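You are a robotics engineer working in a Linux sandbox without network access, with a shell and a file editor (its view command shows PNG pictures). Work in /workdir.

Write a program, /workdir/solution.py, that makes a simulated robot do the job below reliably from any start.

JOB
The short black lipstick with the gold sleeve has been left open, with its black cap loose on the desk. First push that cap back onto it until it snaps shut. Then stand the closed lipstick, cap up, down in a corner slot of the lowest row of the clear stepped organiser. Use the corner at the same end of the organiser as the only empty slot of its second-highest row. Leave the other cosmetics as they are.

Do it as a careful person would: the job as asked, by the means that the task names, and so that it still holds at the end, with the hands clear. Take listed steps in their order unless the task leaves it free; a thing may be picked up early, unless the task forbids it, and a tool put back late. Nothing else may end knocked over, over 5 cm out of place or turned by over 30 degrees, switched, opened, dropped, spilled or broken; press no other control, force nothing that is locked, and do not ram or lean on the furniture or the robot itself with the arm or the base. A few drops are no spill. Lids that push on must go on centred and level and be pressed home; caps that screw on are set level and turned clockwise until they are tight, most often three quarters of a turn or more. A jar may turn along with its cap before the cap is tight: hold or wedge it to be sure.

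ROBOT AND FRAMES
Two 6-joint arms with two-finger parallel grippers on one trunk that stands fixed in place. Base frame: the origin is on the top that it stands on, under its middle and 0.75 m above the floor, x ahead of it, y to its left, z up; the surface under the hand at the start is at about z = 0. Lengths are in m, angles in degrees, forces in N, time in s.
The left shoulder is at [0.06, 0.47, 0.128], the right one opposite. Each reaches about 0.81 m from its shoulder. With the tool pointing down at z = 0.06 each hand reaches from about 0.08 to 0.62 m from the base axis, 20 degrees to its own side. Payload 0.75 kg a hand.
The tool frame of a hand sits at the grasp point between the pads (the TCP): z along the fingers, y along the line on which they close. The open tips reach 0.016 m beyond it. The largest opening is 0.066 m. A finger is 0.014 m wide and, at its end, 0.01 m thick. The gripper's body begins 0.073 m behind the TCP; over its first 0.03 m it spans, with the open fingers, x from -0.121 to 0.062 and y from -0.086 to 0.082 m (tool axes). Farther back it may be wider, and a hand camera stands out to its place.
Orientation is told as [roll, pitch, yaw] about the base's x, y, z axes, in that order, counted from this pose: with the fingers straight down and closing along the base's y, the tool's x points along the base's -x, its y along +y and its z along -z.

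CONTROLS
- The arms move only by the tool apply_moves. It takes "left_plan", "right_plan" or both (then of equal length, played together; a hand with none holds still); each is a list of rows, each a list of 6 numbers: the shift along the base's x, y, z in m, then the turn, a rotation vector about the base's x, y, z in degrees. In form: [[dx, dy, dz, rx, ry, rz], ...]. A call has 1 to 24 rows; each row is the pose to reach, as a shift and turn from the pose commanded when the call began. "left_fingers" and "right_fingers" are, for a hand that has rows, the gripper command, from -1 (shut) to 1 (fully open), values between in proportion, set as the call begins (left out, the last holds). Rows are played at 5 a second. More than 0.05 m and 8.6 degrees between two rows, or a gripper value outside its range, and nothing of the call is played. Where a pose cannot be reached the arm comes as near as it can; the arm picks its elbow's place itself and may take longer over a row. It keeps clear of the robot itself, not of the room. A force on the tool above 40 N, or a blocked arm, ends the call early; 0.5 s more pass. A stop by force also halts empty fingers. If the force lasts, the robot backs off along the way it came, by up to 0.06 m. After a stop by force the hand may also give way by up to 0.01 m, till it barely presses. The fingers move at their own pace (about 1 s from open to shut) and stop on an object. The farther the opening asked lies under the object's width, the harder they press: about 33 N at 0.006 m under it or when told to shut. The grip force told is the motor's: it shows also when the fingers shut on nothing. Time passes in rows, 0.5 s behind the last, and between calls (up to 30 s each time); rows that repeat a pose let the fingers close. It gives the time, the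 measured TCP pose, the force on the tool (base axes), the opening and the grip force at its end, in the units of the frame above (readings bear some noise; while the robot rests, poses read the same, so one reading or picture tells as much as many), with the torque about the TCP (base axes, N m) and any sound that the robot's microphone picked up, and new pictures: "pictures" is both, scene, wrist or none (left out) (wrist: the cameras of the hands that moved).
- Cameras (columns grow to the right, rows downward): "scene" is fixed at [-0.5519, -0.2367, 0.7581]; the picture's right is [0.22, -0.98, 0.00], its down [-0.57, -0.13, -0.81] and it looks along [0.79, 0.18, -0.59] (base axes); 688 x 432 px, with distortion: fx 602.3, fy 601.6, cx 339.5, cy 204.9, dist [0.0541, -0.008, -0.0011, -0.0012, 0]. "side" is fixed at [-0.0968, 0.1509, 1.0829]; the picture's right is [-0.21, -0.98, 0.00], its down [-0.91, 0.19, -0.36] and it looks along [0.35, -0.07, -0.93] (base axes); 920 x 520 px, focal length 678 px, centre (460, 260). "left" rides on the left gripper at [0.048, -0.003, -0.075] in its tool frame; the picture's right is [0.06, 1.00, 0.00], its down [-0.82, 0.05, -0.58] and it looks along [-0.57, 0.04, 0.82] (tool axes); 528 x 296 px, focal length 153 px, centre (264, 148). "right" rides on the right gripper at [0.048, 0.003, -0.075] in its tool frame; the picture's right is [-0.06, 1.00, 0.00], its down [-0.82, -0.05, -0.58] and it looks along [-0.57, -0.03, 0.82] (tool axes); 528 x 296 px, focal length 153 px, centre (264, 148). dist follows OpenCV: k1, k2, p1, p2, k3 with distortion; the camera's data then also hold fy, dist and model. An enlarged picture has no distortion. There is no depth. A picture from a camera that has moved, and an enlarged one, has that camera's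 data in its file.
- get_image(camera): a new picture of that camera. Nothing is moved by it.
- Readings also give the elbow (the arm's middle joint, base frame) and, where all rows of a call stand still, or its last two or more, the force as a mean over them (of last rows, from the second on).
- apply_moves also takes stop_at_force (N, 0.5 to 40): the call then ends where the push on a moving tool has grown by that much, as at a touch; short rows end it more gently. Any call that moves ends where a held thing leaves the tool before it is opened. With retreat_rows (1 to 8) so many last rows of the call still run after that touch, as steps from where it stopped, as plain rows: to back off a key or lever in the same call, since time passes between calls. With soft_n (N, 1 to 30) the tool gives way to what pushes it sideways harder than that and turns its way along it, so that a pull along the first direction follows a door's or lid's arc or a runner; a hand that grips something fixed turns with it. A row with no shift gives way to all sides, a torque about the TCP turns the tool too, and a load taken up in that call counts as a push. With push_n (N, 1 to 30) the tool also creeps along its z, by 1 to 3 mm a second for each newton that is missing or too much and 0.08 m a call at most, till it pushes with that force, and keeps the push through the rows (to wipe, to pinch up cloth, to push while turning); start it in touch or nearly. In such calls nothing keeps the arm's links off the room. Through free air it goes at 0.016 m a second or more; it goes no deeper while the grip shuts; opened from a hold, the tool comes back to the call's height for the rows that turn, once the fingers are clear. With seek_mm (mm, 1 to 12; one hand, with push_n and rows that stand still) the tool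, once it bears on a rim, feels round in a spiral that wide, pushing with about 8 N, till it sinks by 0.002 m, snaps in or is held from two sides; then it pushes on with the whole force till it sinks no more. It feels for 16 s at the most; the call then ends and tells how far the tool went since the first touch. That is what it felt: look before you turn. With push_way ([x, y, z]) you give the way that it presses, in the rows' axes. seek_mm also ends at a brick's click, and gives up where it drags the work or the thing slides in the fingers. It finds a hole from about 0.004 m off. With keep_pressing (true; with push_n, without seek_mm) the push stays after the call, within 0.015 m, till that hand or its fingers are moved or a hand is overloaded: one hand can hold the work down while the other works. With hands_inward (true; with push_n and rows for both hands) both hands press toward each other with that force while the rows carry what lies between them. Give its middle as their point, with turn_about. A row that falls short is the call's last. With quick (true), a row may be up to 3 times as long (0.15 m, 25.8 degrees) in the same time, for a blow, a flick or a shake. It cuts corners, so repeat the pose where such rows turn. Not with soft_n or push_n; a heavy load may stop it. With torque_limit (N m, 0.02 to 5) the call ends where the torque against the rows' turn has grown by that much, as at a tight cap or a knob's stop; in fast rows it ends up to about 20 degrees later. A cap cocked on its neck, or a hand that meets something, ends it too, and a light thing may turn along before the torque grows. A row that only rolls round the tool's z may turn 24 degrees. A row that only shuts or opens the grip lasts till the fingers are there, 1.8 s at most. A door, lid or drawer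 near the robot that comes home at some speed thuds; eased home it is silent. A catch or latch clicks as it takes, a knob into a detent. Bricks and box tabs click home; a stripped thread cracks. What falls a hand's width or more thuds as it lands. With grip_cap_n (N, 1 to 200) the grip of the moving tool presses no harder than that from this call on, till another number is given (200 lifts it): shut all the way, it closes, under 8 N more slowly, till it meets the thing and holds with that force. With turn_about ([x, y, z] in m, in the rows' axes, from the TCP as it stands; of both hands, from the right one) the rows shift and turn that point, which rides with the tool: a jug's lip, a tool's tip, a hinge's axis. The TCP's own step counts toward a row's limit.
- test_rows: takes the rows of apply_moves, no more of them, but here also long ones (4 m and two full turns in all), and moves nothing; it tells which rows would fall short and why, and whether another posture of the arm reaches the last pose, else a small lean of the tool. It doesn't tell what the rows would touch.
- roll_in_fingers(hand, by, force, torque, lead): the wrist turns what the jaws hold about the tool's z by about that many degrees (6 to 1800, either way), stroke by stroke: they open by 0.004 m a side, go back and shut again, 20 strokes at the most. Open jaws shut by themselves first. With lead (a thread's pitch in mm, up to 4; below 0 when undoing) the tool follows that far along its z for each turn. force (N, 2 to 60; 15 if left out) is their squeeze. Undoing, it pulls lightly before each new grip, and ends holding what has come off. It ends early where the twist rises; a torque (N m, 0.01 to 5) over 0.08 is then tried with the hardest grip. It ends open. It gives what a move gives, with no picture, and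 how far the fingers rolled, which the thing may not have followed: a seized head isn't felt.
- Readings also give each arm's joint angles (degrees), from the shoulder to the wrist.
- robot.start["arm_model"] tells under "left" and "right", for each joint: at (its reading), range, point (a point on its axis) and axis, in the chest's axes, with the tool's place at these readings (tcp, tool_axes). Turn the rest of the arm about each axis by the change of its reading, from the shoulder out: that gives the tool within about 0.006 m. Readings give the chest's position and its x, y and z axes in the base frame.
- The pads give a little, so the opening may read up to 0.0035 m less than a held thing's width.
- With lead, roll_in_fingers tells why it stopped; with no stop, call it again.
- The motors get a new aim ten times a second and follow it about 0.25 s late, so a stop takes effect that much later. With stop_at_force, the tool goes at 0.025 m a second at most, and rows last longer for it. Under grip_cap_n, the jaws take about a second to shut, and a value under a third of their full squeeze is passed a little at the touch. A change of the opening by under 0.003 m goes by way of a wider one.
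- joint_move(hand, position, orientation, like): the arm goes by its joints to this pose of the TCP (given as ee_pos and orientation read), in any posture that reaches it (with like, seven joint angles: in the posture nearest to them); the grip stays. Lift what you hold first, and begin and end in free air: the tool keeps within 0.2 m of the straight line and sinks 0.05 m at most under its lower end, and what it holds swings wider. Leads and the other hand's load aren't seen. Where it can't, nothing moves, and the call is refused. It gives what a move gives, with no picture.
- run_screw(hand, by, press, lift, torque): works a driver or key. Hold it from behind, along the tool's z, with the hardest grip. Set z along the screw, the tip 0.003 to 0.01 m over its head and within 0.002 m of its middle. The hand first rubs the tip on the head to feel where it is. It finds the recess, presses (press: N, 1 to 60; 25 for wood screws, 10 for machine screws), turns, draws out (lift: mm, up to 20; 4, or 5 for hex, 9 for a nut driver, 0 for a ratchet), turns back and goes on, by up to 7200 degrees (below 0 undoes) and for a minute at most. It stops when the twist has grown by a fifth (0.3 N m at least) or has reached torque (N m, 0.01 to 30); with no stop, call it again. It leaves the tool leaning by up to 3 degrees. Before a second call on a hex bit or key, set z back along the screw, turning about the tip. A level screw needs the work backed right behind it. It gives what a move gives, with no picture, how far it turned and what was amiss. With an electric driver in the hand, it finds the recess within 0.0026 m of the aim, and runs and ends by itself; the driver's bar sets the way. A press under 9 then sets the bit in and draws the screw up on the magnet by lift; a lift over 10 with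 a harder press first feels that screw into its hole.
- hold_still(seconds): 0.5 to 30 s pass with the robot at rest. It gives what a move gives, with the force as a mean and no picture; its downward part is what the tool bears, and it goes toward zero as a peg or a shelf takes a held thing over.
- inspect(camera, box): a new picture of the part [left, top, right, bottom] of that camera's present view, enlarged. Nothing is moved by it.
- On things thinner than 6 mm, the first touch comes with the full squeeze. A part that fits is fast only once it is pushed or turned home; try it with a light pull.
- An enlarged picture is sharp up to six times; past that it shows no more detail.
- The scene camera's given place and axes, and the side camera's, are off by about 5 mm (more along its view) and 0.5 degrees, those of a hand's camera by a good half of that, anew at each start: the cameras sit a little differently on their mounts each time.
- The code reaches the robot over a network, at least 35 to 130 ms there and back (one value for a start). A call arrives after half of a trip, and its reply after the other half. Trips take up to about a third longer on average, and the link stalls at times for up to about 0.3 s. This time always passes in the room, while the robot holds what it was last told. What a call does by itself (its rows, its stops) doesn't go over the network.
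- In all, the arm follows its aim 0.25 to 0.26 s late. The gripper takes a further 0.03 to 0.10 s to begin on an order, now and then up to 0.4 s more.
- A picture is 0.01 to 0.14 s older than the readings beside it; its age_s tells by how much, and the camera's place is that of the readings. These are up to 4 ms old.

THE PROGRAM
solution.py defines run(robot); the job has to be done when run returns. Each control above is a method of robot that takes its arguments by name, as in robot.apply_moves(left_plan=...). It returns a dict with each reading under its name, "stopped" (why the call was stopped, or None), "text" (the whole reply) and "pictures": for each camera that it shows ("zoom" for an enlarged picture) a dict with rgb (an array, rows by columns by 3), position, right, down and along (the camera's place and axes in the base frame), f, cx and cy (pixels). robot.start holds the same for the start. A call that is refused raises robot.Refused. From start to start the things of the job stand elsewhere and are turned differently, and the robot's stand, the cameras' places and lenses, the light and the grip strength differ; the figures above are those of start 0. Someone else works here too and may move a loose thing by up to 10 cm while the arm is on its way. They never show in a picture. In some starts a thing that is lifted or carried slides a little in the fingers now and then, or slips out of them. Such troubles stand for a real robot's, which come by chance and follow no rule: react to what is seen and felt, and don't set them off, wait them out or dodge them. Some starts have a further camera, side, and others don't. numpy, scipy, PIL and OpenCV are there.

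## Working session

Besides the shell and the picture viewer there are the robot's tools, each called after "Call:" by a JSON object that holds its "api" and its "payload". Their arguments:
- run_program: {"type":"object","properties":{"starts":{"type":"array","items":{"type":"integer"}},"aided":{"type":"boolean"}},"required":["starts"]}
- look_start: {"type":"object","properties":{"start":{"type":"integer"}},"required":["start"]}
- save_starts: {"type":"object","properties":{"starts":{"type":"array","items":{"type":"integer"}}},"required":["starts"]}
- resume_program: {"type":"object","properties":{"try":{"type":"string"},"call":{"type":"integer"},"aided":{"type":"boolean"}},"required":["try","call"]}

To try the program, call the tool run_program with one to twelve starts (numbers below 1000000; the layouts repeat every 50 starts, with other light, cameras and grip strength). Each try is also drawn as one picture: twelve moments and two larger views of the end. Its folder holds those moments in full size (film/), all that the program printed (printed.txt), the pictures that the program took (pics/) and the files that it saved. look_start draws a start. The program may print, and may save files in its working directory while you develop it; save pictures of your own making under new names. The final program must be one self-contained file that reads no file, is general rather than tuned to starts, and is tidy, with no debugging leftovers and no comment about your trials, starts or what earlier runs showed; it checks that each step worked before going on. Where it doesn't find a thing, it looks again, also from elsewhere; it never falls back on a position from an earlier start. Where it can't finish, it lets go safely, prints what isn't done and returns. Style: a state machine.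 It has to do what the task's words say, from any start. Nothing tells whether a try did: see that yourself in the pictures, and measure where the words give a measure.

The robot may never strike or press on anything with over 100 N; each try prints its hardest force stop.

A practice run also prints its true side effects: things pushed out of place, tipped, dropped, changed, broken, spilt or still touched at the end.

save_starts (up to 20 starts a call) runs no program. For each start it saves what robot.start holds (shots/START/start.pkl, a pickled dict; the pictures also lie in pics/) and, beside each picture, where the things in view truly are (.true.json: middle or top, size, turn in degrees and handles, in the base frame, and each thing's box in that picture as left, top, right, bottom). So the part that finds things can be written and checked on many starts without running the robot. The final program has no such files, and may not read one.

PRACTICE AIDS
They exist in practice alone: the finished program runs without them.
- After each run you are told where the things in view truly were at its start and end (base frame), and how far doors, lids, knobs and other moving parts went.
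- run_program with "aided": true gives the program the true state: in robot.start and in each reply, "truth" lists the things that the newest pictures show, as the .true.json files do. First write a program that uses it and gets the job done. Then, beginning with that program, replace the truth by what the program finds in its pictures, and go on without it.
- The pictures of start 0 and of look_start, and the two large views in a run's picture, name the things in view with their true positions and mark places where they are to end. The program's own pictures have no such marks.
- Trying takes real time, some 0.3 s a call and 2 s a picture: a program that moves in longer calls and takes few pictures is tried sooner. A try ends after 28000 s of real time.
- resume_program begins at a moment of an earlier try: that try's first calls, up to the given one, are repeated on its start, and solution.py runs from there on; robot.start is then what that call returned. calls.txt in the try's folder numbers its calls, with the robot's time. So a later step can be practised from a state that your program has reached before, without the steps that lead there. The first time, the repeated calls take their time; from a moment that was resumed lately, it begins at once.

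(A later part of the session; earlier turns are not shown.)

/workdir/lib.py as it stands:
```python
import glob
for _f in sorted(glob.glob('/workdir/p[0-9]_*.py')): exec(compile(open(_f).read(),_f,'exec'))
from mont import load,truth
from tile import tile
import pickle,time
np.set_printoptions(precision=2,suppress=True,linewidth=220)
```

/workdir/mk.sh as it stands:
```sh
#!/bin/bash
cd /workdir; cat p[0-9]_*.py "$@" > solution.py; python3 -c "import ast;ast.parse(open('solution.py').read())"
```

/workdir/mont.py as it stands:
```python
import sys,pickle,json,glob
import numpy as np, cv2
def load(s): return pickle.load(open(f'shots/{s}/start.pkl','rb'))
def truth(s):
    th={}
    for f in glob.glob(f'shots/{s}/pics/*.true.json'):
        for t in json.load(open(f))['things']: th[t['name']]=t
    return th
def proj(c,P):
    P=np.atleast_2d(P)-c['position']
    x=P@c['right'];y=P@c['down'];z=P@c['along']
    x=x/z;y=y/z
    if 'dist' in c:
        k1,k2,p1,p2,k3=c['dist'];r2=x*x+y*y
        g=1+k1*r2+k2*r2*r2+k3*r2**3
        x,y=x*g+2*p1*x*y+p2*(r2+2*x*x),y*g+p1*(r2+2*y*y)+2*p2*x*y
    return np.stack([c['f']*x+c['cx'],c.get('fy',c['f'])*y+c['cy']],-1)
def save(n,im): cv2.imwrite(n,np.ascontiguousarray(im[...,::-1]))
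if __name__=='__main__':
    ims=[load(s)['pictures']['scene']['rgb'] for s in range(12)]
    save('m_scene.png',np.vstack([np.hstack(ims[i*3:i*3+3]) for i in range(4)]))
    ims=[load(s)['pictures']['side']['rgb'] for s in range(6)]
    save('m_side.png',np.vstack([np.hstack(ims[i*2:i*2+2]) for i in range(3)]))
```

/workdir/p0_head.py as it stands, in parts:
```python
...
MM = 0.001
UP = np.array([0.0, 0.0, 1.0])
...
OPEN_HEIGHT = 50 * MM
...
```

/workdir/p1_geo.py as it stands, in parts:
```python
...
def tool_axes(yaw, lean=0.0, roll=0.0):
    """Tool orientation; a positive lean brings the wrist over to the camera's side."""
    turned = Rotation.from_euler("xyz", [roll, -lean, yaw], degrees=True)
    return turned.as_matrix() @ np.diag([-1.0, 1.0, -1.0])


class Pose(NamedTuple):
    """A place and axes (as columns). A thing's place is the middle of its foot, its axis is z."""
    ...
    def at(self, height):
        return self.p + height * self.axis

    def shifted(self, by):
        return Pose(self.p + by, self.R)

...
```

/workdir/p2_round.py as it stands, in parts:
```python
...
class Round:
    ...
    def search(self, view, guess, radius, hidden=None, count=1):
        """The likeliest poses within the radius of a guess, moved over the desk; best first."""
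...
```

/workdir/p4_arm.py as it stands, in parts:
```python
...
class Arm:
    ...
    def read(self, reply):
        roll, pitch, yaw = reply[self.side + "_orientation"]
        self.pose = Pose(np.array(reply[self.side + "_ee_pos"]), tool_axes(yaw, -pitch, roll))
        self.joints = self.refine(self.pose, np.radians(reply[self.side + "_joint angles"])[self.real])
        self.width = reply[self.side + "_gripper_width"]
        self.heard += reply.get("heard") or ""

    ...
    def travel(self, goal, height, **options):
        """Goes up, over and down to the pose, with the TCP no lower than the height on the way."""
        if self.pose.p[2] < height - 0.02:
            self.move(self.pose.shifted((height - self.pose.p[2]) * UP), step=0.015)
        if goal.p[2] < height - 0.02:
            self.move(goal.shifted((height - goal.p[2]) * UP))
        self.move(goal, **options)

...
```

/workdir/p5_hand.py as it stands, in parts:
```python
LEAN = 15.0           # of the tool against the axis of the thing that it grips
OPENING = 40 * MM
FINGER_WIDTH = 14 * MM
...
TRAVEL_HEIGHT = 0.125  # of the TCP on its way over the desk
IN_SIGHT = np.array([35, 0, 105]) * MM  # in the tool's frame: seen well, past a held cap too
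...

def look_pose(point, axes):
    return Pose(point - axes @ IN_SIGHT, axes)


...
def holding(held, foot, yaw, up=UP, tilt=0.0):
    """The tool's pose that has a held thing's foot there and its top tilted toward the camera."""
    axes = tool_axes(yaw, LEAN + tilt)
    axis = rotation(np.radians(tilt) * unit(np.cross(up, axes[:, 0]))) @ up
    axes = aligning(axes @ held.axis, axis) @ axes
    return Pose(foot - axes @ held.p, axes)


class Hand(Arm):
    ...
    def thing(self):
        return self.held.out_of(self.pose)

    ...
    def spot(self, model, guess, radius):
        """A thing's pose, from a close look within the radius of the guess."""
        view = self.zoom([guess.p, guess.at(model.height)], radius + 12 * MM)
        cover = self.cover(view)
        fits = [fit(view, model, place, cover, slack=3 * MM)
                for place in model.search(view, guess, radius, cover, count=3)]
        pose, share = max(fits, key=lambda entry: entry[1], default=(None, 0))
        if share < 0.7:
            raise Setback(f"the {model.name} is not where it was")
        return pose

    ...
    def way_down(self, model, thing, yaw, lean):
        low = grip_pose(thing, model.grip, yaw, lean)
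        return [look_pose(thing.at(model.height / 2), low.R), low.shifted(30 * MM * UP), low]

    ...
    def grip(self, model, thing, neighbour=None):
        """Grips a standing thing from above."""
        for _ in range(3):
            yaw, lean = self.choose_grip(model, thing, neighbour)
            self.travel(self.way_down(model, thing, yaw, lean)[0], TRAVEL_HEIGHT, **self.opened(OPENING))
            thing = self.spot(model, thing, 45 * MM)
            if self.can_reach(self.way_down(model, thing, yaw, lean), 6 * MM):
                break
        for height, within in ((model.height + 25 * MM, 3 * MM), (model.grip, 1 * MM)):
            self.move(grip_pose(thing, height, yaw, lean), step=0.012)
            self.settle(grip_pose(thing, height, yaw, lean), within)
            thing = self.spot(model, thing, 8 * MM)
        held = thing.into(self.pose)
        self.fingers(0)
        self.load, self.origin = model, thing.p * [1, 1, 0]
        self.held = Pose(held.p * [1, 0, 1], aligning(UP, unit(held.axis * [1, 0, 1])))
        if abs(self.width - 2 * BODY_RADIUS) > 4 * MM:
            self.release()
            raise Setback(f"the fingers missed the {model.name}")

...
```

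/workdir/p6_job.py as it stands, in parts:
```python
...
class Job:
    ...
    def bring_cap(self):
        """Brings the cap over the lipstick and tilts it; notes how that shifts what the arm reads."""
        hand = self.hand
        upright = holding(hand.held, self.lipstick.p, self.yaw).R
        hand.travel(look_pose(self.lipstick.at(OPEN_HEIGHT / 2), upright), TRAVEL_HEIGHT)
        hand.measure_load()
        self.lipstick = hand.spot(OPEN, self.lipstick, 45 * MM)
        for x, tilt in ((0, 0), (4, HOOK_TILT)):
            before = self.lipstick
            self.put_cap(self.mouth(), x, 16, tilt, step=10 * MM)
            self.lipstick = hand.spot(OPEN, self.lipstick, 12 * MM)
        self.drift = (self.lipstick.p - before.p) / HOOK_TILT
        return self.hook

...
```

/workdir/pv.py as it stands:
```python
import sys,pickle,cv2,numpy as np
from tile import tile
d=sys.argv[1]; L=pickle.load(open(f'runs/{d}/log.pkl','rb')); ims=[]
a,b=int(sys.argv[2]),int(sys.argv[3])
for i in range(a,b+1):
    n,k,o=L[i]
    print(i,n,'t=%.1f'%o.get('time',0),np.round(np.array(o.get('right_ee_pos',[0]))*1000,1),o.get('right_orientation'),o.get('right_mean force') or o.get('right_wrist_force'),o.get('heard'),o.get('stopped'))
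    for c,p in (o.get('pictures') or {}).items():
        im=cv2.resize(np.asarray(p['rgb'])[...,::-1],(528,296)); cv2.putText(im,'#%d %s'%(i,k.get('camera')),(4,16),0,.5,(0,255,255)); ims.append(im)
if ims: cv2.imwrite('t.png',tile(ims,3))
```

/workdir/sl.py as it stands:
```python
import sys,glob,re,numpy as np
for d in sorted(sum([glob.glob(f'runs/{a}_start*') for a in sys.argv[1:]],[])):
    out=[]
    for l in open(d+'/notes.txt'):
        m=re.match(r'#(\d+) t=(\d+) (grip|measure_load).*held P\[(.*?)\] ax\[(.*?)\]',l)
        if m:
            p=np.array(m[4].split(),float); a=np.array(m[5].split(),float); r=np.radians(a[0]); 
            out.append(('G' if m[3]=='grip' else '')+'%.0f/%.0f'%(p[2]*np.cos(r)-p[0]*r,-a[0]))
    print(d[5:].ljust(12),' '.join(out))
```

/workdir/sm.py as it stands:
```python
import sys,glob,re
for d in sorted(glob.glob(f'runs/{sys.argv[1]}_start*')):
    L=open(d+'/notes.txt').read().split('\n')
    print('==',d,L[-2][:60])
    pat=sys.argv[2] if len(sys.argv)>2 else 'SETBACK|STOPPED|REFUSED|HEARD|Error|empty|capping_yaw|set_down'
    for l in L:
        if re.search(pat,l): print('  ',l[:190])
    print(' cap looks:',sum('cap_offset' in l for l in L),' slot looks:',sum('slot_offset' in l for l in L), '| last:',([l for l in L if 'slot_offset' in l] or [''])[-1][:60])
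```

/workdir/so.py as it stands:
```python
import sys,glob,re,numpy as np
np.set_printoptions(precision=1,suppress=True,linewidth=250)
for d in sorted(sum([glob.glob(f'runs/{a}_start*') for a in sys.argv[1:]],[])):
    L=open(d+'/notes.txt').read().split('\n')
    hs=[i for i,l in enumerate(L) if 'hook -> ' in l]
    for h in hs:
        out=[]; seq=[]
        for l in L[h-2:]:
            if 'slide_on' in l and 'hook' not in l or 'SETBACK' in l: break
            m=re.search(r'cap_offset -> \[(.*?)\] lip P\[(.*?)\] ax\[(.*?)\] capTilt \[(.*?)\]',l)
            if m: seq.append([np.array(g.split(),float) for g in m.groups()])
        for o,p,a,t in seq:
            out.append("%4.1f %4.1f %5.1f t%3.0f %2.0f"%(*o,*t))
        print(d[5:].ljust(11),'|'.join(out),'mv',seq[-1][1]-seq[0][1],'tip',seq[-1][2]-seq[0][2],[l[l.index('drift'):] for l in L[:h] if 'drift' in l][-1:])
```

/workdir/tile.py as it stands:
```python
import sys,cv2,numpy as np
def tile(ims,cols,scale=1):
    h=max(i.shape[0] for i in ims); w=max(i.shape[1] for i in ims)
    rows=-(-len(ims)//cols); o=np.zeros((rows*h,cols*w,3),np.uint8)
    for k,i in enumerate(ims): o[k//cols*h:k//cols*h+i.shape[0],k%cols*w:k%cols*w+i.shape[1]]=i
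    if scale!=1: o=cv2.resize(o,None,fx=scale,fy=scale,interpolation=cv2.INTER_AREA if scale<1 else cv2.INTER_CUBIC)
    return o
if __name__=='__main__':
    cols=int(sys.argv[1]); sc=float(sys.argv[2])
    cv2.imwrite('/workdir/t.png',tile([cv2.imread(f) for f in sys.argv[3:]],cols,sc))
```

Call:
{"api": "run_program", "payload": {"starts": [57,74,29,79,107,63]}}

```text
start 57: the program ran to its end; ended at 120 s after 97 calls; force stops 0; side effects: none; picture: runs/026_start57/film.png
truly, at the start (base frame, m): black lipstick middle [0.053, -0.278, 0.014], turned 37.0 degrees; front row sixth slot top [0.3, -0.18, 0.003], turned -89.0 degrees; white charger plug middle [0.523, 0.494, 0.087], turned -131.0 degrees; canister lid middle [0.444, 0.618, 0.108], turned -30.0 degrees; lamp head middle [0.5, 0.62, 0.153], turned to -0.1 degrees (shut -15.0, open 50.0); white charger cord middle [0.448, 0.566, 0.039]; clear green box lid middle [0.542, 0.434, 0.073], turned to -0.0 degrees (shut 0.0, open 115.0); yellow lamb figure middle [0.476, 0.424, 0.026], turned -55.0 degrees; mint pen cap middle [0.516, 0.321, 0.13], turned -59.0 degrees; clear jar lid middle [0.534, 0.497, 0.055], turned -90.0 degrees; short black pen cap middle [0.531, 0.325, 0.123], turned -58.0 degrees; plastic sticker wallet middle [0.303, 0.474, 0.014], turned -72.0 degrees; round hamster figure middle [0.496, 0.354, 0.048], turned -62.0 degrees; green-capped pen cap middle [0.502, 0.292, 0.123], turned -59.0 degrees; red and white canister middle [0.444, 0.618, 0.056], turned -30.0 degrees; colourful sticker magazine middle [0.301, 0.415, 0.006], turned -87.0 degrees
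truly, at the end (base frame, m): black lipstick middle [0.3, -0.181, 0.017], turned 13.0 degrees; front row sixth slot top [0.3, -0.18, 0.003], turned -89.0 degrees; white charger plug middle [0.523, 0.494, 0.087], turned -131.0 degrees; canister lid middle [0.444, 0.618, 0.108], turned -30.0 degrees; lamp head middle [0.5, 0.62, 0.153], turned to -0.1 degrees (shut -15.0, open 50.0); white charger cord middle [0.448, 0.566, 0.039]; clear green box lid middle [0.542, 0.434, 0.073], turned to -0.0 degrees (shut 0.0, open 115.0); yellow lamb figure middle [0.476, 0.424, 0.026], turned -55.0 degrees; mint pen cap middle [0.516, 0.321, 0.13], turned -59.0 degrees; clear jar lid middle [0.534, 0.497, 0.055], turned -90.0 degrees; plastic sticker wallet middle [0.303, 0.474, 0.014], turned -72.0 degrees; short black pen cap middle [0.531, 0.325, 0.123], turned -58.0 degrees; round hamster figure middle [0.496, 0.354, 0.048], turned -62.0 degrees; green-capped pen cap middle [0.502, 0.292, 0.123], turned -59.0 degrees; red and white canister middle [0.444, 0.618, 0.056], turned -30.0 degrees; colourful sticker magazine middle [0.301, 0.415, 0.006], turned -87.0 degrees
truly, parts that move: lamp head turns from -15 (shut) to 50 (open) degrees: -0.1 at the start, -0.1 to -0.1 on the way, -0.1 at the end; clear green box lid turns from 0 (shut) to 115 (open) degrees: -0 at the start, -0 to -0 on the way, -0 at the end; black lipstick sleeve turns from 0 (shut) to 300 (open) degrees: -0 at the start, -0 to 0.7 on the way, 0.7 at the end; black lipstick bullet slides from 0 (shut) to 14 (open) mm: -0 at the start, -0 to -0 on the way, 0 at the end
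Done: the lipstick is capped and stands in the corner slot.

start 74: the program ran to its end; ended at 272 s after 219 calls; force stops 0; side effects: none; picture: runs/026_start74/film.png
truly, at the start (base frame, m): black lipstick middle [0.088, -0.313, 0.014], turned 71.0 degrees; front row sixth slot top [0.35, -0.23, 0.003], turned -89.0 degrees; canister lid middle [0.494, 0.568, 0.108], turned -30.0 degrees; lamp head middle [0.55, 0.57, 0.153], turned to -0.1 degrees (shut -15.0, open 50.0); white charger cord middle [0.498, 0.517, 0.039]; plastic sticker wallet middle [0.353, 0.425, 0.014], turned -72.0 degrees; red and white canister middle [0.494, 0.568, 0.056], turned -30.0 degrees; white charger plug middle [0.572, 0.444, 0.087], turned -131.0 degrees; sweet tub lid middle [0.451, -0.63, 0.109], turned -128.0 degrees; purple exercise book middle [0.33, 0.392, 0.01], turned -85.0 degrees; powder compact lid middle [0.4, -0.566, 0.025], turned to 0.1 degrees (shut 0.0, open 100.0); powder compact catch middle [0.378, -0.546, 0.01], slid to -0.0 (shut 0.0, open 0.002); cream jar lid middle [0.298, -0.623, 0.05], turned -115.0 degrees; green mouse mat middle [0.412, -0.463, 0.001], turned -93.0 degrees; colourful sticker magazine middle [0.351, 0.365, 0.006], turned -87.0 degrees; lamp neck middle [0.575, 0.589, 0.101], turned to -0.0 degrees (shut -25.0, open 40.0)
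truly, at the end (base frame, m): black lipstick middle [0.35, -0.229, 0.017], turned 133.0 degrees; front row sixth slot top [0.35, -0.23, 0.003], turned -89.0 degrees; canister lid middle [0.494, 0.568, 0.108], turned -30.0 degrees; lamp head middle [0.55, 0.57, 0.153], turned to -0.1 degrees (shut -15.0, open 50.0); white charger cord middle [0.498, 0.517, 0.039]; plastic sticker wallet middle [0.353, 0.425, 0.014], turned -72.0 degrees; red and white canister middle [0.494, 0.568, 0.056], turned -30.0 degrees; white charger plug middle [0.572, 0.444, 0.087], turned -131.0 degrees; purple exercise book middle [0.33, 0.392, 0.01], turned -85.0 degrees; colourful sticker magazine middle [0.351, 0.365, 0.006], turned -87.0 degrees; lamp neck middle [0.575, 0.589, 0.101], turned to -0.0 degrees (shut -25.0, open 40.0); lower puzzle magazine middle [0.343, 0.369, 0.002], turned -87.0 degrees; clear jar lid middle [0.584, 0.447, 0.055], turned -90.0 degrees; yellow lamb figure middle [0.526, 0.374, 0.026], turned -55.0 degrees; yellow lip gloss middle [0.328, -0.328, 0.011], turned -102.0 degrees; clear green box lid middle [0.592, 0.384, 0.073], turned to -0.0 degrees (shut 0.0, open 115.0)
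truly, parts that move: lamp head turns from -15 (shut) to 50 (open) degrees: -0.1 at the start, -0.1 to -0.1 on the way, -0.1 at the end; powder compact lid turns from 0 (shut) to 100 (open) degrees: 0.1 at the start, 0.1 to 0.1 on the way, 0.1 at the end; powder compact catch slides from 0 (shut) to 2 (open) mm: -0 at the start, -0 to -0 on the way, -0 at the end; lamp neck turns from -25 (shut) to 40 (open) degrees: -0 at the start, -0 to -0 on the way, -0 at the end; clear green box lid turns from 0 (shut) to 115 (open) degrees: -0 at the start, -0 to -0 on the way, -0 at the end; black lipstick sleeve turns from 0 (shut) to 300 (open) degrees: -0 at the start, -0 to 0.9 on the way, 0.5 at the end; black lipstick bullet slides from 0 (shut) to 14 (open) mm: -0 at the start, -0 to -0 on the way, 0 at the end
Done: the lipstick is capped and stands in the corner slot.

start 29: the program ran to its end; ended at 117 s after 86 calls; force stops 0; side effects: none; picture: runs/026_start29/film.png
truly, at the start (base frame, m): black lipstick middle [0.114, -0.13, 0.014], turned 154.0 degrees; front row sixth slot top [0.35, -0.18, 0.003], turned -89.0 degrees; plastic sticker wallet middle [0.353, 0.475, 0.014], turned -72.0 degrees; canister lid middle [0.494, 0.618, 0.108], turned -30.0 degrees; purple exercise book middle [0.33, 0.442, 0.01], turned -85.0 degrees; colourful sticker magazine middle [0.351, 0.415, 0.006], turned -87.0 degrees; lower puzzle magazine middle [0.343, 0.419, 0.002], turned -87.0 degrees; white charger cord middle [0.498, 0.567, 0.039]; white charger plug middle [0.572, 0.494, 0.087], turned -131.0 degrees; lamp head middle [0.55, 0.62, 0.153], turned to -0.1 degrees (shut -15.0, open 50.0); sweet tub lid middle [0.451, -0.58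, 0.109], turned -128.0 degrees; yellow lamb figure middle [0.526, 0.424, 0.026], turned -55.0 degrees; red and white canister middle [0.494, 0.618, 0.056], turned -30.0 degrees; cream jar lid middle [0.298, -0.573, 0.05], turned -115.0 degrees; mint pen cap middle [0.566, 0.321, 0.13], turned -59.0 degrees; clear green box lid middle [0.592, 0.434, 0.073], turned to -0.0 degrees (shut 0.0, open 115.0)
truly, at the end (base frame, m): black lipstick middle [0.351, -0.179, 0.017], turned 154.0 degrees; front row sixth slot top [0.351, -0.18, 0.003], turned -89.0 degrees; plastic sticker wallet middle [0.353, 0.475, 0.014], turned -72.0 degrees; canister lid middle [0.494, 0.618, 0.108], turned -30.0 degrees; purple exercise book middle [0.33, 0.442, 0.01], turned -85.0 degrees; colourful sticker magazine middle [0.351, 0.415, 0.006], turned -87.0 degrees; lower puzzle magazine middle [0.343, 0.419, 0.002], turned -87.0 degrees; white charger cord middle [0.498, 0.567, 0.039]; white charger plug middle [0.572, 0.494, 0.087], turned -131.0 degrees; lamp head middle [0.55, 0.62, 0.153], turned to -0.1 degrees (shut -15.0, open 50.0); yellow lamb figure middle [0.526, 0.424, 0.026], turned -55.0 degrees; mint pen cap middle [0.566, 0.321, 0.13], turned -59.0 degrees; red and white canister middle [0.494, 0.618, 0.056], turned -30.0 degrees; clear green box lid middle [0.592, 0.434, 0.073], turned to -0.0 degrees (shut 0.0, open 115.0); clear jar lid middle [0.584, 0.497, 0.055], turned -90.0 degrees; round hamster figure middle [0.546, 0.354, 0.048], turned -62.0 degrees
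truly, parts that move: lamp head turns from -15 (shut) to 50 (open) degrees: -0.1 at the start, -0.1 to -0.1 on the way, -0.1 at the end; clear green box lid turns from 0 (shut) to 115 (open) degrees: -0 at the start, -0 to -0 on the way, -0 at the end; black lipstick sleeve turns from 0 (shut) to 300 (open) degrees: -0 at the start, -0 to 1 on the way, 1 at the end; black lipstick bullet slides from 0 (shut) to 14 (open) mm: -0 at the start, -0 to -0 on the way, 0 at the end
Done: the lipstick is capped and stands in the corner slot.

start 79: the program ran to its end; ended at 119 s after 83 calls; force stops 0; side effects: none; picture: runs/026_start79/film.png
truly, at the start (base frame, m): black lipstick middle [0.114, -0.13, 0.014], turned 154.0 degrees; front row sixth slot top [0.35, -0.18, 0.003], turned -89.0 degrees; square dusty pink lip gloss wand middle [0.401, -0.051, 0.079], turned -90.0 degrees; square mauve-pink lip gloss wand middle [0.401, -0.077, 0.078], turned -90.0 degrees; beige square lip gloss wand middle [0.427, -0.05, 0.103], turned -90.0 degrees; plum lip gloss wand middle [0.427, -0.072, 0.103], turned -90.0 degrees; black-capped rosewood lip gloss wand middle [0.401, -0.105, 0.078], turned -90.0 degrees; dark teal lip gloss wand middle [0.427, -0.097, 0.103], turned -90.0 degrees; lilac lip gloss wand middle [0.268, -0.033, 0.009], turned -6.0 degrees; coral lip gloss wand middle [0.299, -0.044, 0.007], turned 4.0 degrees; black-capped terracotta lip gloss wand middle [0.402, -0.131, 0.078], turned -90.0 degrees; square dusty pink lip gloss middle [0.401, -0.051, 0.054], turned -90.0 degrees; sweet tub lid middle [0.451, -0.58, 0.109], turned -128.0 degrees; lilac lip gloss middle [0.266, -0.055, 0.008], turned -6.0 degrees;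 red and white lipstick middle [0.237, -0.031, 0.01], turned 174.0 degrees; pink rosette lip gloss wand middle [0.427, -0.124, 0.102], turned -90.0 degrees
truly, at the end (base frame, m): black lipstick middle [0.351, -0.18, 0.017], turned 147.0 degrees; front row sixth slot top [0.351, -0.18, 0.003], turned -89.0 degrees; cream jar lid middle [0.298, -0.573, 0.05], turned -115.0 degrees; purple exercise book middle [0.33, 0.442, 0.01], turned -85.0 degrees; plastic sticker wallet middle [0.353, 0.474, 0.014], turned -72.0 degrees; colourful sticker magazine middle [0.351, 0.415, 0.006], turned -87.0 degrees; sweet tub lid middle [0.451, -0.58, 0.109], turned -128.0 degrees; lower puzzle magazine middle [0.343, 0.419, 0.002], turned -87.0 degrees; powder compact catch middle [0.378, -0.497, 0.01], slid to -0.0 (shut 0.0, open 0.002); powder compact lid middle [0.4, -0.516, 0.025], turned to 0.1 degrees (shut 0.0, open 100.0); green mouse mat middle [0.412, -0.414, 0.001], turned -93.0 degrees; yellow lip gloss middle [0.328, -0.278, 0.011], turned -102.0 degrees; white cream jar middle [0.298, -0.573, 0.027], turned -115.0 degrees; yellow lip gloss wand middle [0.349, -0.282, 0.011], turned -102.0 degrees; pink piglet powder compact middle [0.4, -0.516, 0.008], turned -132.0 degrees; black sunglasses middle [0.548, -0.431, 0.094], turned -98.0 degrees
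truly, parts that move: powder compact lid turns from 0 (shut) to 100 (open) degrees: 0.1 at the start, 0.1 to 0.1 on the way, 0.1 at the end; powder compact catch slides from 0 (shut) to 2 (open) mm: -0 at the start, -0 to -0 on the way, -0 at the end; black lipstick sleeve turns from 0 (shut) to 300 (open) degrees: -0 at the start, -0 to 1.3 on the way, 1.3 at the end; black lipstick bullet slides from 0 (shut) to 14 (open) mm: -0 at the start, -0 to 0.1 on the way, 0.1 at the end
Done: the lipstick is capped and stands in the corner slot.

start 107: the program ran to its end; ended at 125 s after 98 calls; force stops 0; side effects: none; picture: runs/026_start107/film.png
truly, at the start (base frame, m): black lipstick middle [0.053, -0.278, 0.014], turned 37.0 degrees; front row sixth slot top [0.3, -0.18, 0.003], turned -89.0 degrees; white charger plug middle [0.523, 0.494, 0.087], turned -131.0 degrees; canister lid middle [0.444, 0.618, 0.108], turned -30.0 degrees; lamp head middle [0.5, 0.62, 0.153], turned to -0.1 degrees (shut -15.0, open 50.0); white charger cord middle [0.448, 0.566, 0.039]; clear green box lid middle [0.542, 0.434, 0.073], turned to -0.0 degrees (shut 0.0, open 115.0); yellow lamb figure middle [0.476, 0.424, 0.026], turned -55.0 degrees; mint pen cap middle [0.516, 0.321, 0.13], turned -59.0 degrees; clear jar lid middle [0.534, 0.497, 0.055], turned -90.0 degrees; short black pen cap middle [0.531, 0.325, 0.123], turned -58.0 degrees; plastic sticker wallet middle [0.303, 0.474, 0.014], turned -72.0 degrees; round hamster figure middle [0.496, 0.354, 0.048], turned -62.0 degrees; green-capped pen cap middle [0.502, 0.292, 0.123], turned -59.0 degrees; red and white canister middle [0.444, 0.618, 0.056], turned -30.0 degrees; colourful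 sticker magazine middle [0.301, 0.415, 0.006], turned -87.0 degrees
truly, at the end (base frame, m): black lipstick middle [0.301, -0.18, 0.017], turned 12.0 degrees; front row sixth slot top [0.3, -0.18, 0.003], turned -89.0 degrees; white charger plug middle [0.523, 0.494, 0.087], turned -131.0 degrees; canister lid middle [0.444, 0.618, 0.108], turned -30.0 degrees; lamp head middle [0.5, 0.62, 0.153], turned to -0.1 degrees (shut -15.0, open 50.0); white charger cord middle [0.448, 0.566, 0.039]; clear green box lid middle [0.542, 0.434, 0.073], turned to -0.0 degrees (shut 0.0, open 115.0); yellow lamb figure middle [0.476, 0.424, 0.026], turned -55.0 degrees; mint pen cap middle [0.516, 0.321, 0.13], turned -59.0 degrees; clear jar lid middle [0.534, 0.497, 0.055], turned -90.0 degrees; plastic sticker wallet middle [0.303, 0.474, 0.014], turned -72.0 degrees; short black pen cap middle [0.531, 0.325, 0.123], turned -58.0 degrees; round hamster figure middle [0.496, 0.354, 0.048], turned -62.0 degrees; green-capped pen cap middle [0.502, 0.292, 0.123], turned -59.0 degrees; red and white canister middle [0.444, 0.618, 0.056], turned -30.0 degrees; colourful sticker magazine middle [0.301, 0.415, 0.006], turned -87.0 degrees
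truly, parts that move: lamp head turns from -15 (shut) to 50 (open) degrees: -0.1 at the start, -0.1 to -0.1 on the way, -0.1 at the end; clear green box lid turns from 0 (shut) to 115 (open) degrees: -0 at the start, -0 to -0 on the way, -0 at the end; black lipstick sleeve turns from 0 (shut) to 300 (open) degrees: -0 at the start, -0 to -0 on the way, -0 at the end; black lipstick bullet slides from 0 (shut) to 14 (open) mm: -0 at the start, -0 to -0 on the way, -0 at the end
Done: the lipstick is capped and stands in the corner slot.

start 63: the program ran to its end; ended at 110 s after 81 calls; force stops 0; side effects: none; picture: runs/026_start63/film.png
truly, at the start (base frame, m): black lipstick middle [0.103, -0.161, 0.014], turned -177.0 degrees; front row sixth slot top [0.35, -0.18, 0.003], turned -89.0 degrees; canister lid middle [0.494, 0.618, 0.108], turned -30.0 degrees; lamp head middle [0.55, 0.62, 0.153], turned to -0.1 degrees (shut -15.0, open 50.0); plastic sticker wallet middle [0.353, 0.475, 0.014], turned -72.0 degrees; white charger plug middle [0.572, 0.494, 0.087], turned -131.0 degrees; purple exercise book middle [0.33, 0.442, 0.01], turned -85.0 degrees; mint pen cap middle [0.566, 0.321, 0.13], turned -59.0 degrees; white charger cord middle [0.498, 0.567, 0.039]; colourful sticker magazine middle [0.351, 0.415, 0.006], turned -87.0 degrees; lower puzzle magazine middle [0.343, 0.419, 0.002], turned -87.0 degrees; cream jar lid middle [0.298, -0.573, 0.05], turned -115.0 degrees; short black pen cap middle [0.581, 0.325, 0.123], turned -58.0 degrees; green-capped pen cap middle [0.552, 0.292, 0.123], turned -59.0 degrees; yellow lamb figure middle [0.526, 0.424, 0.026], turned -55.0 degrees; clear green box lid middle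 [0.592, 0.434, 0.073], turned to -0.0 degrees (shut 0.0, open 115.0)
truly, at the end (base frame, m): black lipstick middle [0.352, -0.179, 0.017], turned 173.0 degrees; front row sixth slot top [0.351, -0.18, 0.003], turned -89.0 degrees; canister lid middle [0.494, 0.618, 0.108], turned -30.0 degrees; lamp head middle [0.55, 0.62, 0.153], turned to -0.1 degrees (shut -15.0, open 50.0); plastic sticker wallet middle [0.353, 0.475, 0.014], turned -72.0 degrees; white charger plug middle [0.572, 0.494, 0.087], turned -131.0 degrees; cream jar lid middle [0.298, -0.573, 0.05], turned -115.0 degrees; purple exercise book middle [0.33, 0.442, 0.01], turned -85.0 degrees; mint pen cap middle [0.566, 0.321, 0.13], turned -59.0 degrees; white charger cord middle [0.498, 0.567, 0.039]; colourful sticker magazine middle [0.351, 0.415, 0.006], turned -87.0 degrees; lower puzzle magazine middle [0.343, 0.419, 0.002], turned -87.0 degrees; sweet tub lid middle [0.451, -0.58, 0.109], turned -128.0 degrees; powder compact catch middle [0.378, -0.496, 0.01], slid to -0.0 (shut 0.0, open 0.002); short black pen cap middle [0.581, 0.325, 0.123], turned -58.0 degrees; powder compact lid middle [0.4, -0.516, 0.025], turned to 0.1 degrees (shut 0.0, open 100.0)
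truly, parts that move: lamp head turns from -15 (shut) to 50 (open) degrees: -0.1 at the start, -0.1 to -0.1 on the way, -0.1 at the end; clear green box lid turns from 0 (shut) to 115 (open) degrees: -0 at the start, -0 to -0 on the way, -0 at the end; black lipstick sleeve turns from 0 (shut) to 300 (open) degrees: -0 at the start, -0 to 6.4 on the way, 6.3 at the end; black lipstick bullet slides from 0 (shut) to 14 (open) mm: -0 at the start, -0 to 0.3 on the way, 0.3 at the end; powder compact catch slides from 0 (shut) to 2 (open) mm: -0 at the start, -0 to -0 on the way, -0 at the end; powder compact lid turns from 0 (shut) to 100 (open) degrees: 0.1 at the start, 0.1 to 0.1 on the way, 0.1 at the end
Done: the lipstick is capped and stands in the corner slot.
```

```bash
cd /workdir; python3 so.py 026; python3 sm.py 026 'SETBACK|STOPPED|REFUSED|Error|set_down'; for d in runs/026_start*; do echo ${d:5} $(grep -E "slot_offset" $d/notes.txt | head -14 | sed -E 's/.*slot_offset -> \[([^]]*)\].*/\1 |/' | tr '\n' ' '); done; head -30 runs/026_start74/notes.txt | cut -c1-170
```

```text
026_start107  3.8 -0.5   1.4 t 20 -1| 1.1 -0.2   1.3 t 23 -1| 1.1  0.0  -1.0 t 24  1| 0.5 -0.0  -1.2 t 15  0| 0.1  0.0  -2.6 t  7  0|-0.0  0.1  -6.0 t  0  1|-0.1  0.2 -10.2 t  1 -0 mv [ 2.1 -6.4 -1.6] tip [ 0.8 -0.2] ['drift [ 1.5 -6.6 -1.8]']
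026_start29  3.7  0.4   0.5 t 20 -0| 0.6  0.1  -0.4 t 22 -1| 0.7  0.0  -1.2 t 24  0| 0.3 -0.0  -1.3 t 16  0| 0.2  0.0  -1.9 t  8  1| 0.1  0.0  -6.8 t  1 -0| 0.2 -0.1 -11.6 t  1  0 mv [ 1.9 -7.3 -2.7] tip [1.  0.3] ['drift [ 2.6 -6.8 -2.9]']
026_start57  3.4  0.1   0.1 t 20 -1| 1.0  0.2  -0.2 t 24 -1| 1.1  0.2  -0.6 t 24 -0| 0.6 -0.0  -1.1 t 16  0| 0.1  0.1  -2.4 t  7  1|-0.2  0.1  -5.6 t  2  2|-0.4  0.2 -10.1 t  1  0 mv [ 0.8 -6.2 -5.1] tip [ 1.1 -0.1] ['drift [ 0.5 -6.7 -4.5]']
026_start63  4.1  0.3   0.5 t 20 -0| 0.7 -0.0   0.0 t 23 -1| 1.0  0.1  -1.1 t 23  1| 0.6  0.1  -0.9 t 15  2| 0.3  0.0  -1.5 t  7  1| 0.2  0.1  -5.3 t  0  0| 0.2 -0.0  -8.3 t  0  1 mv [ 0.8 -4.6 -3.2] tip [0.6 0.7] ['drift [ 1.5 -4.8 -3.4]']
026_start74  4.6  0.5   0.4 t 20 -1| 0.9  0.1  -0.3 t 23 -3| 0.6  0.2  -1.5 t 23  0| 0.2  0.1  -2.0 t 15  1| 0.1  0.0  -4.3 t  7  0| 0.4 -0.1  -8.9 t -0  0 mv [-3.2  3.   3.4] tip [-0.4  0.4] ['drift [-4.9  2.4  3.2]']
026_start79  0.6 -0.0  -0.1 t 19 -0| 1.0 -0.0  -1.1 t 23 -0| 0.5  0.1  -0.9 t 15  1| 0.3  0.0  -1.9 t  7  1| 0.3 -0.0  -6.2 t  1  0| 0.3  0.0 -10.3 t  1 -0 mv [ 2.  -6.  -5.6] tip [-0.7 -0.8] ['drift [ 3.5 -6.8 -6.2]']
== runs/026_start107 #98 t=125 finish -> None 
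 cap looks: 8  slot looks: 6 | last: #92 t=110 slot_offset -> [1.6 0.2 0.4] slot P[ 301.2 -183.2 
== runs/026_start29 #86 t=117 finish -> None 
 cap looks: 9  slot looks: 7 | last: #80 t=103 slot_offset -> [1.  0.5 2. ] slot P[ 352.  -182.5 
== runs/026_start57 #97 t=120 finish -> None 
 cap looks: 8  slot looks: 7 | last: #91 t=106 slot_offset -> [-0.5 -1.4  3.6] slot P[ 309.2 -187
== runs/026_start63 #81 t=110 finish -> None 
 cap looks: 9  slot looks: 6 | last: #75 t=94 slot_offset -> [ 0.4 -0.4  3.2] slot P[ 357.4 -178.
== runs/026_start74 #219 t=272 finish -> None 
   #112 t=119 take_lipstick -> set_down 
   #125 t=144 set_down -> take_stock 
 cap looks: 7  slot looks: 7 | last: #213 t=257 slot_offset -> [-0.2  1.2  1.8] slot P[ 342.4 -22
== runs/026_start79 #83 t=119 finish -> None 
 cap looks: 8  slot looks: 7 | last: #77 t=104 slot_offset -> [ 0.9 -0.1  1.1] slot P[ 361.5 -185
026_start107 1.1 -0.7 43.6 | 1.1 -0.4 43.2 | 0.4 -0.4 29.5 | -0.5 -1.8 17.2 | -0.7 -1.5 4.5 | 1.6 0.2 0.4 |
026_start29 0.6 -2.5 43.4 | 0.4 -0.2 43.1 | 1.2 -1.1 29.3 | 0. 0.2 29.4 | 0.1 -0.3 16.2 | -0.1 -1.3 5.4 | 1. 0.5 2. |
026_start57 0.1 -1.7 43.3 | -0. -0.2 41.7 | 1.5 0.6 28.7 | 0.1 -0.5 29.6 | -0.5 -1.3 17.1 | -1. -1.9 3.9 | -0.5 -1.4 3.6 |
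026_start63 0.3 -1.2 42.6 | 1.2 0.5 28.5 | 1.1 -0. 29.1 | 0.9 0.2 16.1 | -0.7 -2.3 4.2 | 0.4 -0.4 3.2 |
026_start74 -2.5 0.8 39.9 | -0.1 0.2 38.6 | -0.6 0.3 26.2 | -2.7 0.2 14.8 | -0.9 -0.2 14.8 | -0.4 1.4 1.9 | -0.2 1.2 1.8 |
026_start79 0.6 -2. 44.3 | 0.5 -0.1 44.6 | -0.1 -1.7 32.1 | 0.3 -0.2 31.9 | 0.4 -1.4 19. | 0.6 -1.6 5. | 0.9 -0.1 1.1 |
#1 t=1 make_way -> choose_slot 
#4 t=9 choose_slot -> take_stock col 0 slot P[ 328.6 -229.3    0.8] ax[ 0.9 -1.6] org=0.94
#50 t=56 find -> open lipstick P[  68.1 -325.1    0. ] ax[0. 0.] open=0.88
#63 t=56 capping_yaw -> None 
#63 t=56 take_stock -> take_lipstick 
#65 t=56 find -> cap P[ 138.6 -109.6    0. ] ax[0. 0.] cap=0.99
#80 t=56 choose_grip -> -108.2 15.0 
#84 t=79 spot -> P[  84.7 -320.6    8.3] ax[2.7 0.9] open=0.75
#96 t=79 choose_grip -> -84.4 15.0 
#101 t=104 spot -> P[  81.9 -315.6    9.1] ax[2.5 0.7] open=0.72
#104 t=108 spot -> P[  85.8 -315.8    8.2] ax[2.5 1.1] open=0.84
#108 t=113 spot -> P[  88.9 -315.3    6.9] ax[2.1 1.1] open=0.90
#109 t=116 grip -> None held P[ 6.8  0.  26.4] ax[-14.9  -0. ] w=18.3 open=0.90
#112 t=119 measure_load -> None held P[ 5.6  4.9 27.2] ax[-15.8  -0.7] w=18.3 open=0.66
#112 t=119 take_lipstick -> set_down 
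#120 t=132 measure_load -> None held P[ 6.   4.8 25.7] ax[-14.9  -0.5] w=18.3 open=0.86
#122 t=137 push -> None [  15.2 -226.    32.1] F[-1.7, 1.47, 5.05]
#125 t=144 set_down -> take_stock 
#138 t=144 find -> open lipstick P[  11.3 -223.     0. ] ax[0. 0.] open=0.86
#139 t=144 capping_yaw -> 11.2 
#139 t=144 take_stock -> take_cap 
#141 t=144 find -> cap P[ 138.4 -109.5    0. ] ax[0. 0.] cap=1.00
#142 t=144 choose_grip -> -12.3 15.0 
#144 t=157 spot -> P[ 120.6 -105.8    5.8] ax[3.4 0.4] cap=0.77
#147 t=160 spot -> P[ 124.8 -106.6    6.9] ax[2.5 0.7] cap=0.91
#152 t=167 spot -> P[ 127.1 -106.4    6.4] ax[2.1 0.7] cap=0.96
#153 t=170 grip -> None held P[ 6.2  0.  32.5] ax[-14.4  -0. ] w=18.6 cap=0.96
#156 t=175 measure_load -> None held P[ 6.   4.8 31.6] ax[-13.8  -0.1] w=18.6 cap=0.93
#156 t=175 take_cap -> take_stock 
#164 t=191 find -> open lipstick P[  22.  -219.2    0. ] ax[0. 0.] open=0.83
```

```bash
cd /workdir; grep -n -A12 "bring_cap -> hook" runs/026_start79/notes.txt | cut -c1-170; grep -h " spot " runs/02[4-6]_start*/notes.txt | sed -E 's/.* ([a-z]+)=([0-9.]+)$/\1 \2/' | sort -k2 | head -24 | tr '\n' ' '; python3 - <<'E'
from lib import *
L=pickle.load(open('runs/025_start74/log.pkl','rb')); ims=[]
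for i in (244,267,341,365,77,137):
    ims.append(np.ascontiguousarray(np.asarray(L[i][2]['pictures']['zoom']['rgb'])[...,::-1]))
cv2.imwrite('t.png',tile(ims,3))
E
```

```text
21:#34 t=48 bring_cap -> hook drift [ 3.5 -6.8 -6.2]
22-#36 t=50 cap_offset -> [3.9 0.7 4.8] lip P[ 128.6 -123.4    9.9] ax[-3.8  0.2] capTilt [19.5 -0. ] cap=1.00 open=0.95
23-#38 t=52 cap_offset -> [ 3.8 -0.   0.3] lip P[ 128.  -123.4   10. ] ax[-3.9  0.3] capTilt [19.7 -0.6] cap=1.00 open=0.95
24-#41 t=54 measure_load -> None held P[13.4 -2.3 30.1] ax[-18.   -0.1] w=18.3 cap=1.00
25-#41 t=54 cap_offset -> [ 0.6 -0.  -0.1] lip P[ 128.3 -124.2    9.8] ax[-1.8  0.5] capTilt [19.2 -0.4] open=0.94
26-#41 t=54 hook -> slide_on 
27-#43 t=56 cap_offset -> [ 1.  -0.  -1.1] lip P[ 127.9 -124.6   10.7] ax[ 0.1 -0.8] capTilt [23.4 -0.1] cap=1.00 open=0.97
28-#45 t=58 cap_offset -> [ 0.5  0.1 -0.9] lip P[ 129.4 -126.1    8.5] ax[-1.4  0.4] capTilt [15.4  0.8] cap=1.00 open=0.94
29-#47 t=61 cap_offset -> [ 0.3  0.  -1.9] lip P[ 130.3 -128.5    6.2] ax[-2.8  0.7] capTilt [7.  0.7] cap=1.00 open=0.92
30-#49 t=63 cap_offset -> [ 0.3 -0.  -6.2] lip P[ 130.7 -130.3    4.3] ax[-2.7  0.5] capTilt [1.1 0.3] cap=1.00 open=0.88
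31-#51 t=65 cap_offset -> [  0.3   0.  -10.3] lip P[ 130.3 -130.2    4.2] ax[-2.5 -0.3] capTilt [ 1.4 -0.4] cap=0.95 open=0.88
32-#52 t=68 slide_on -> press 
33-#53 t=71 HEARD snap
clos 0.52 clos 0.61 open 0.72 open 0.74 open 0.74 open 0.75 cap 0.77 cap 0.77 clos 0.78 cap 0.79 cap 0.80 clos 0.80 open 0.80 open 0.81 open 0.82 cap 0.83 open 0.83 cap 0.84 cap 0.84 cap 0.84 cap 0.84 open 0.84 open 0.84 open 0.84 
```

View /workdir/t.png

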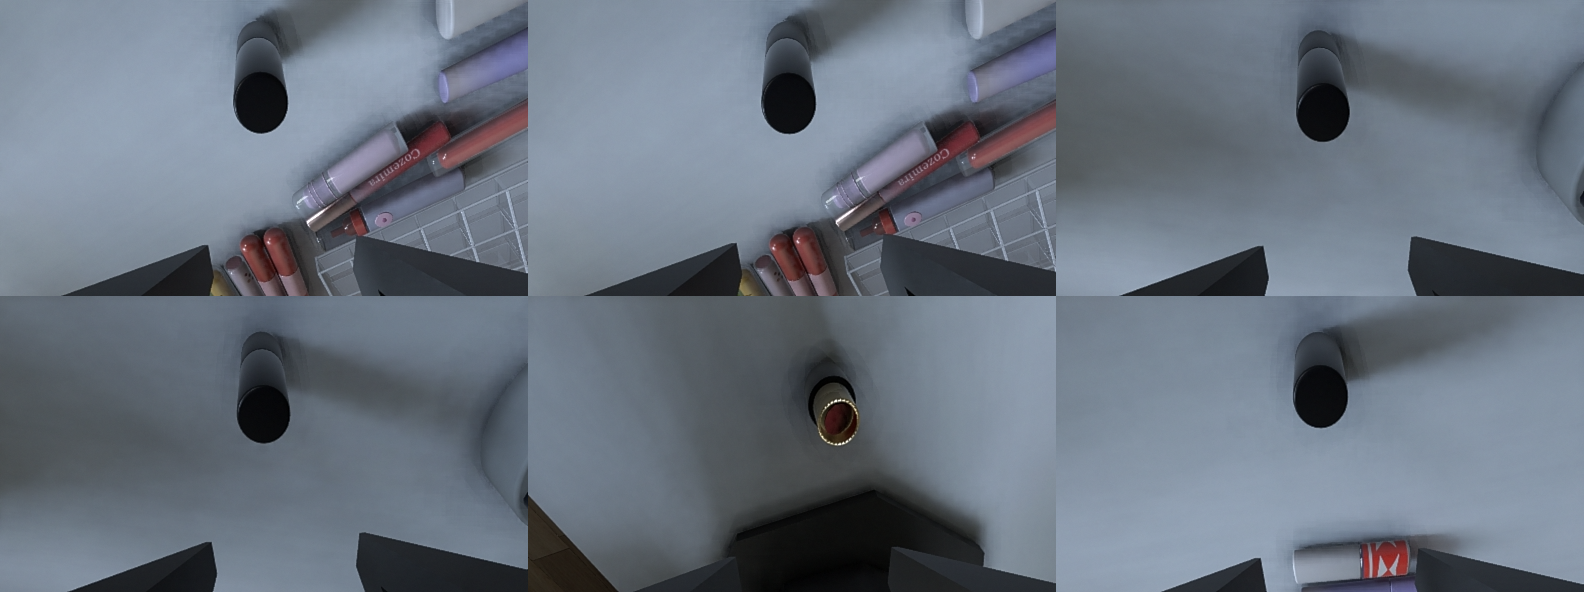

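```bash
cd /workdir; grep -h "held" runs/026_start79/notes.txt | cut -c1-150; echo;  grep -h "held" runs/025_start79/notes.txt | cut -c1-150; python3 sl.py 026; python3 pv.py 026_start79 35 43
```

```text
#21 t=33 grip -> None held P[11.   0.  31.4] ax[-14.8   0. ] w=18.6 cap=0.92
#24 t=38 measure_load -> None held P[11.1 -2.2 31. ] ax[-13.8  -0.3] w=18.6 cap=1.00
#29 t=43 measure_load -> None held P[12.1 -2.3 30.6] ax[-15.6  -0.1] w=18.4 cap=1.00
#41 t=54 measure_load -> None held P[13.4 -2.3 30.1] ax[-18.   -0.1] w=18.3 cap=1.00
#56 t=75 measure_load -> None held P[23.1 -3.  56.5] ax[-19.5   0.5] w=18.8 clos=1.00
#59 t=83 measure_load -> None held P[23.2 -2.8 56.7] ax[-19.7   0.3] w=18.6 clos=1.00
#62 t=86 measure_load -> None held P[23.2 -2.6 56.6] ax[-19.7   0.1] w=18.6 clos=0.90

#21 t=36 grip -> None held P[11.5  0.  31.8] ax[-14.7   0. ] w=18.6 cap=0.93
#24 t=41 measure_load -> None held P[11.  -2.4 31.1] ax[-13.6   0. ] w=18.5 cap=1.00
#29 t=46 measure_load -> None held P[12.9 -2.4 30.3] ax[-17.1  -0. ] w=18.5 cap=1.00
#57 t=80 measure_load -> None held P[21.9 -2.8 57.1] ax[-18.4   0.3] w=18.4 clos=1.00
#60 t=88 measure_load -> None held P[22.  -2.6 57.2] ax[-18.4   0.2] w=18.4 clos=1.00
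#63 t=91 measure_load -> None held P[22.  -2.5 57.2] ax[-18.6  -0. ] w=18.4 clos=0.90
026_start107 G33/15 35/18 33/14 61/15 61/15 61/15
026_start29  G33/15 33/14 32/14 61/15 61/15 61/15 61/15
026_start57  G33/14 36/14 35/12 63/13 63/12 63/13 63/13
026_start63  G33/15 32/14 32/14 61/15 60/15 61/15 61/15
026_start74  G27/15 28/16 26/15 G33/14 32/14 32/14 60/16 60/15 60/16
026_start79  G33/15 33/14 33/16 33/18 61/20 61/20 61/20
35 apply_moves t=50.0 [ 111.7 -119.6   95.2] [0.3, -39.5, -10.0] [2.9, -9.5, -3.1] None None
36 inspect t=0.0 [0] None None None None
37 apply_moves t=51.8 [ 111.9 -118.4   90.8] [-0.5, -39.8, -9.5] [-0.9, 1.5, -0.4] None None
38 inspect t=0.0 [0] None None None None
39 apply_moves t=53.9 [ 118.1 -119.6   91.2] [-0.6, -39.8, -10.4] [0.1, 0.3, -1.6] None None
40 inspect t=0.0 [0] None None None None
41 inspect t=0.0 [0] None None None None
42 apply_moves t=55.9 [ 117.7 -121.1   90.4] [0.6, -42.2, -10.3] [1.7, -4.5, -0.5] None None
43 inspect t=0.0 [0] None None None None
```

View /workdir/t.png

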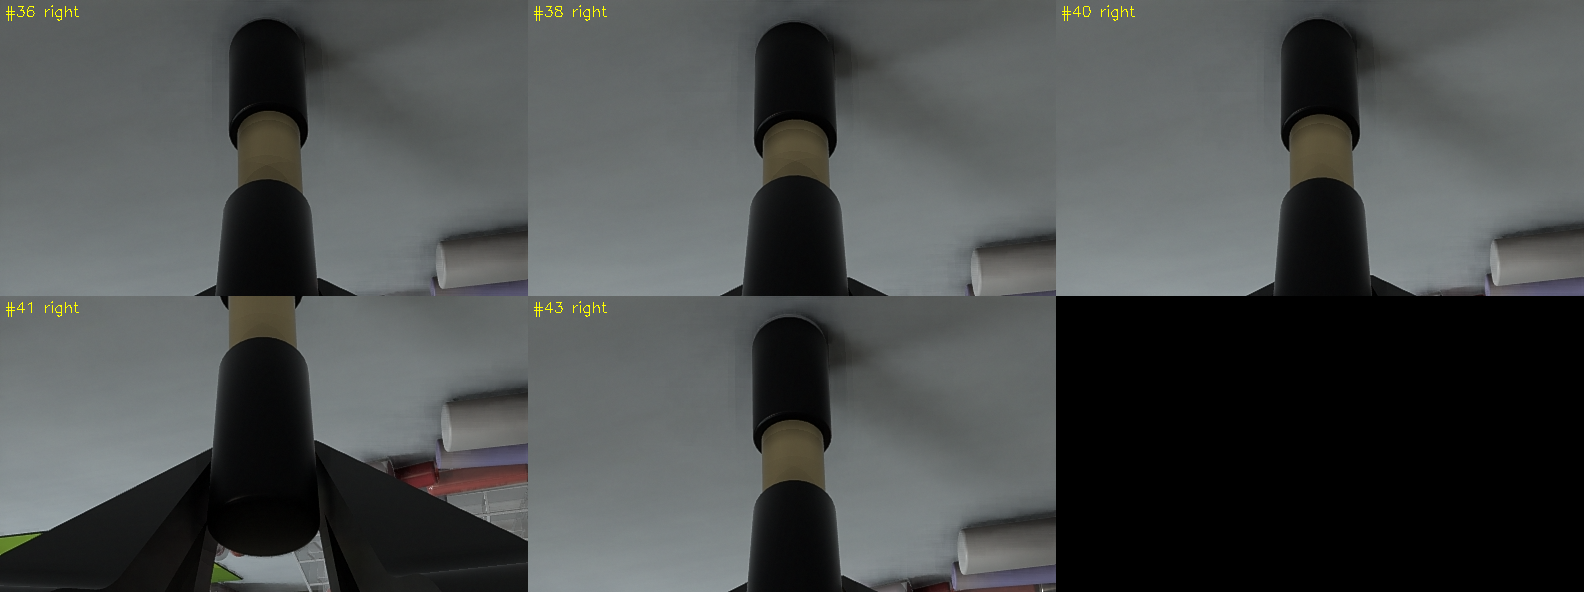

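```bash
cd /workdir; python3 - <<'E'
def sub(f,a,b):
    s=open(f).read(); assert s.count(a)==1,(f,a,s.count(a)); open(f,'w').write(s.replace(a,b))
f='p5_hand.py'
sub(f,'''def look_pose(point, axes):
    return Pose(point - axes @ IN_SIGHT, axes)
''','''def look_pose(point, yaw, lean=LOOK_LEAN):
    axes = tool_axes(yaw, lean)
    return Pose(point - axes @ IN_SIGHT, axes)
''')
sub(f,"OPENING = 40","LOOK_LEAN = 25.0      # for a first look: from straight above, a glossy side mirrors the desk\nOPENING = 40")
sub(f,"        return [look_pose(thing.at(model.height / 2), low.R), low.shifted(30 * MM * UP), low]",
"        return [look_pose(thing.at(model.height / 2), yaw), low.shifted(30 * MM * UP), low]")
sub(f,"thing = self.spot(model, thing, 8 * MM)","thing = self.spot(model, thing, 12 * MM)")
sub(f,"if share < 0.7:","if share < 0.65:")
f='p6_job.py'
sub(f,'''        upright = holding(hand.held, self.lipstick.p, self.yaw).R
        hand.travel(look_pose(self.lipstick.at(OPEN_HEIGHT / 2), upright), TRAVEL_HEIGHT)
''','''        hand.travel(look_pose(self.lipstick.at(OPEN_HEIGHT / 2), self.yaw), TRAVEL_HEIGHT)
''')
E
./mk.sh dev.py; python3 -c "import solution"
cat > st.py <<'E'
import sys,glob,re
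for d in sorted(sum([glob.glob(f'runs/{a}_start*') for a in sys.argv[1:]],[])):
    T=open(d+'/notes.txt').read()
    sp=re.findall(r' spot -> .* (\w)\w+=([\d.]+)\n',T)
    held=re.findall(r'(grip|measure_load) -> None held P\[(.*?)\] ax\[(.*?)\]',T)
    hs=' '.join(('G' if k=='grip' else '')+'%.0f/%.0f'%(float(p.split()[2]),-float(a.split()[0])) for k,p,a in held)
    off=re.findall(r'slot_offset -> \[(.*?)\]',T)
    print(d[5:].ljust(13),T.split('\n')[-2][:22],'| spots',' '.join(a+b[1:] for a,b in sp),'|',hs,'| cap',T.count('cap_offset'),'slot',len(off),off[-1:] )
    for l in T.split('\n'):
        if re.search('SETBACK|STOPPED|REFUSED|Error|set_down ->|HEARD (?!snap)',l): print('     ',l[:150])
E
```

```text
(no output)
```

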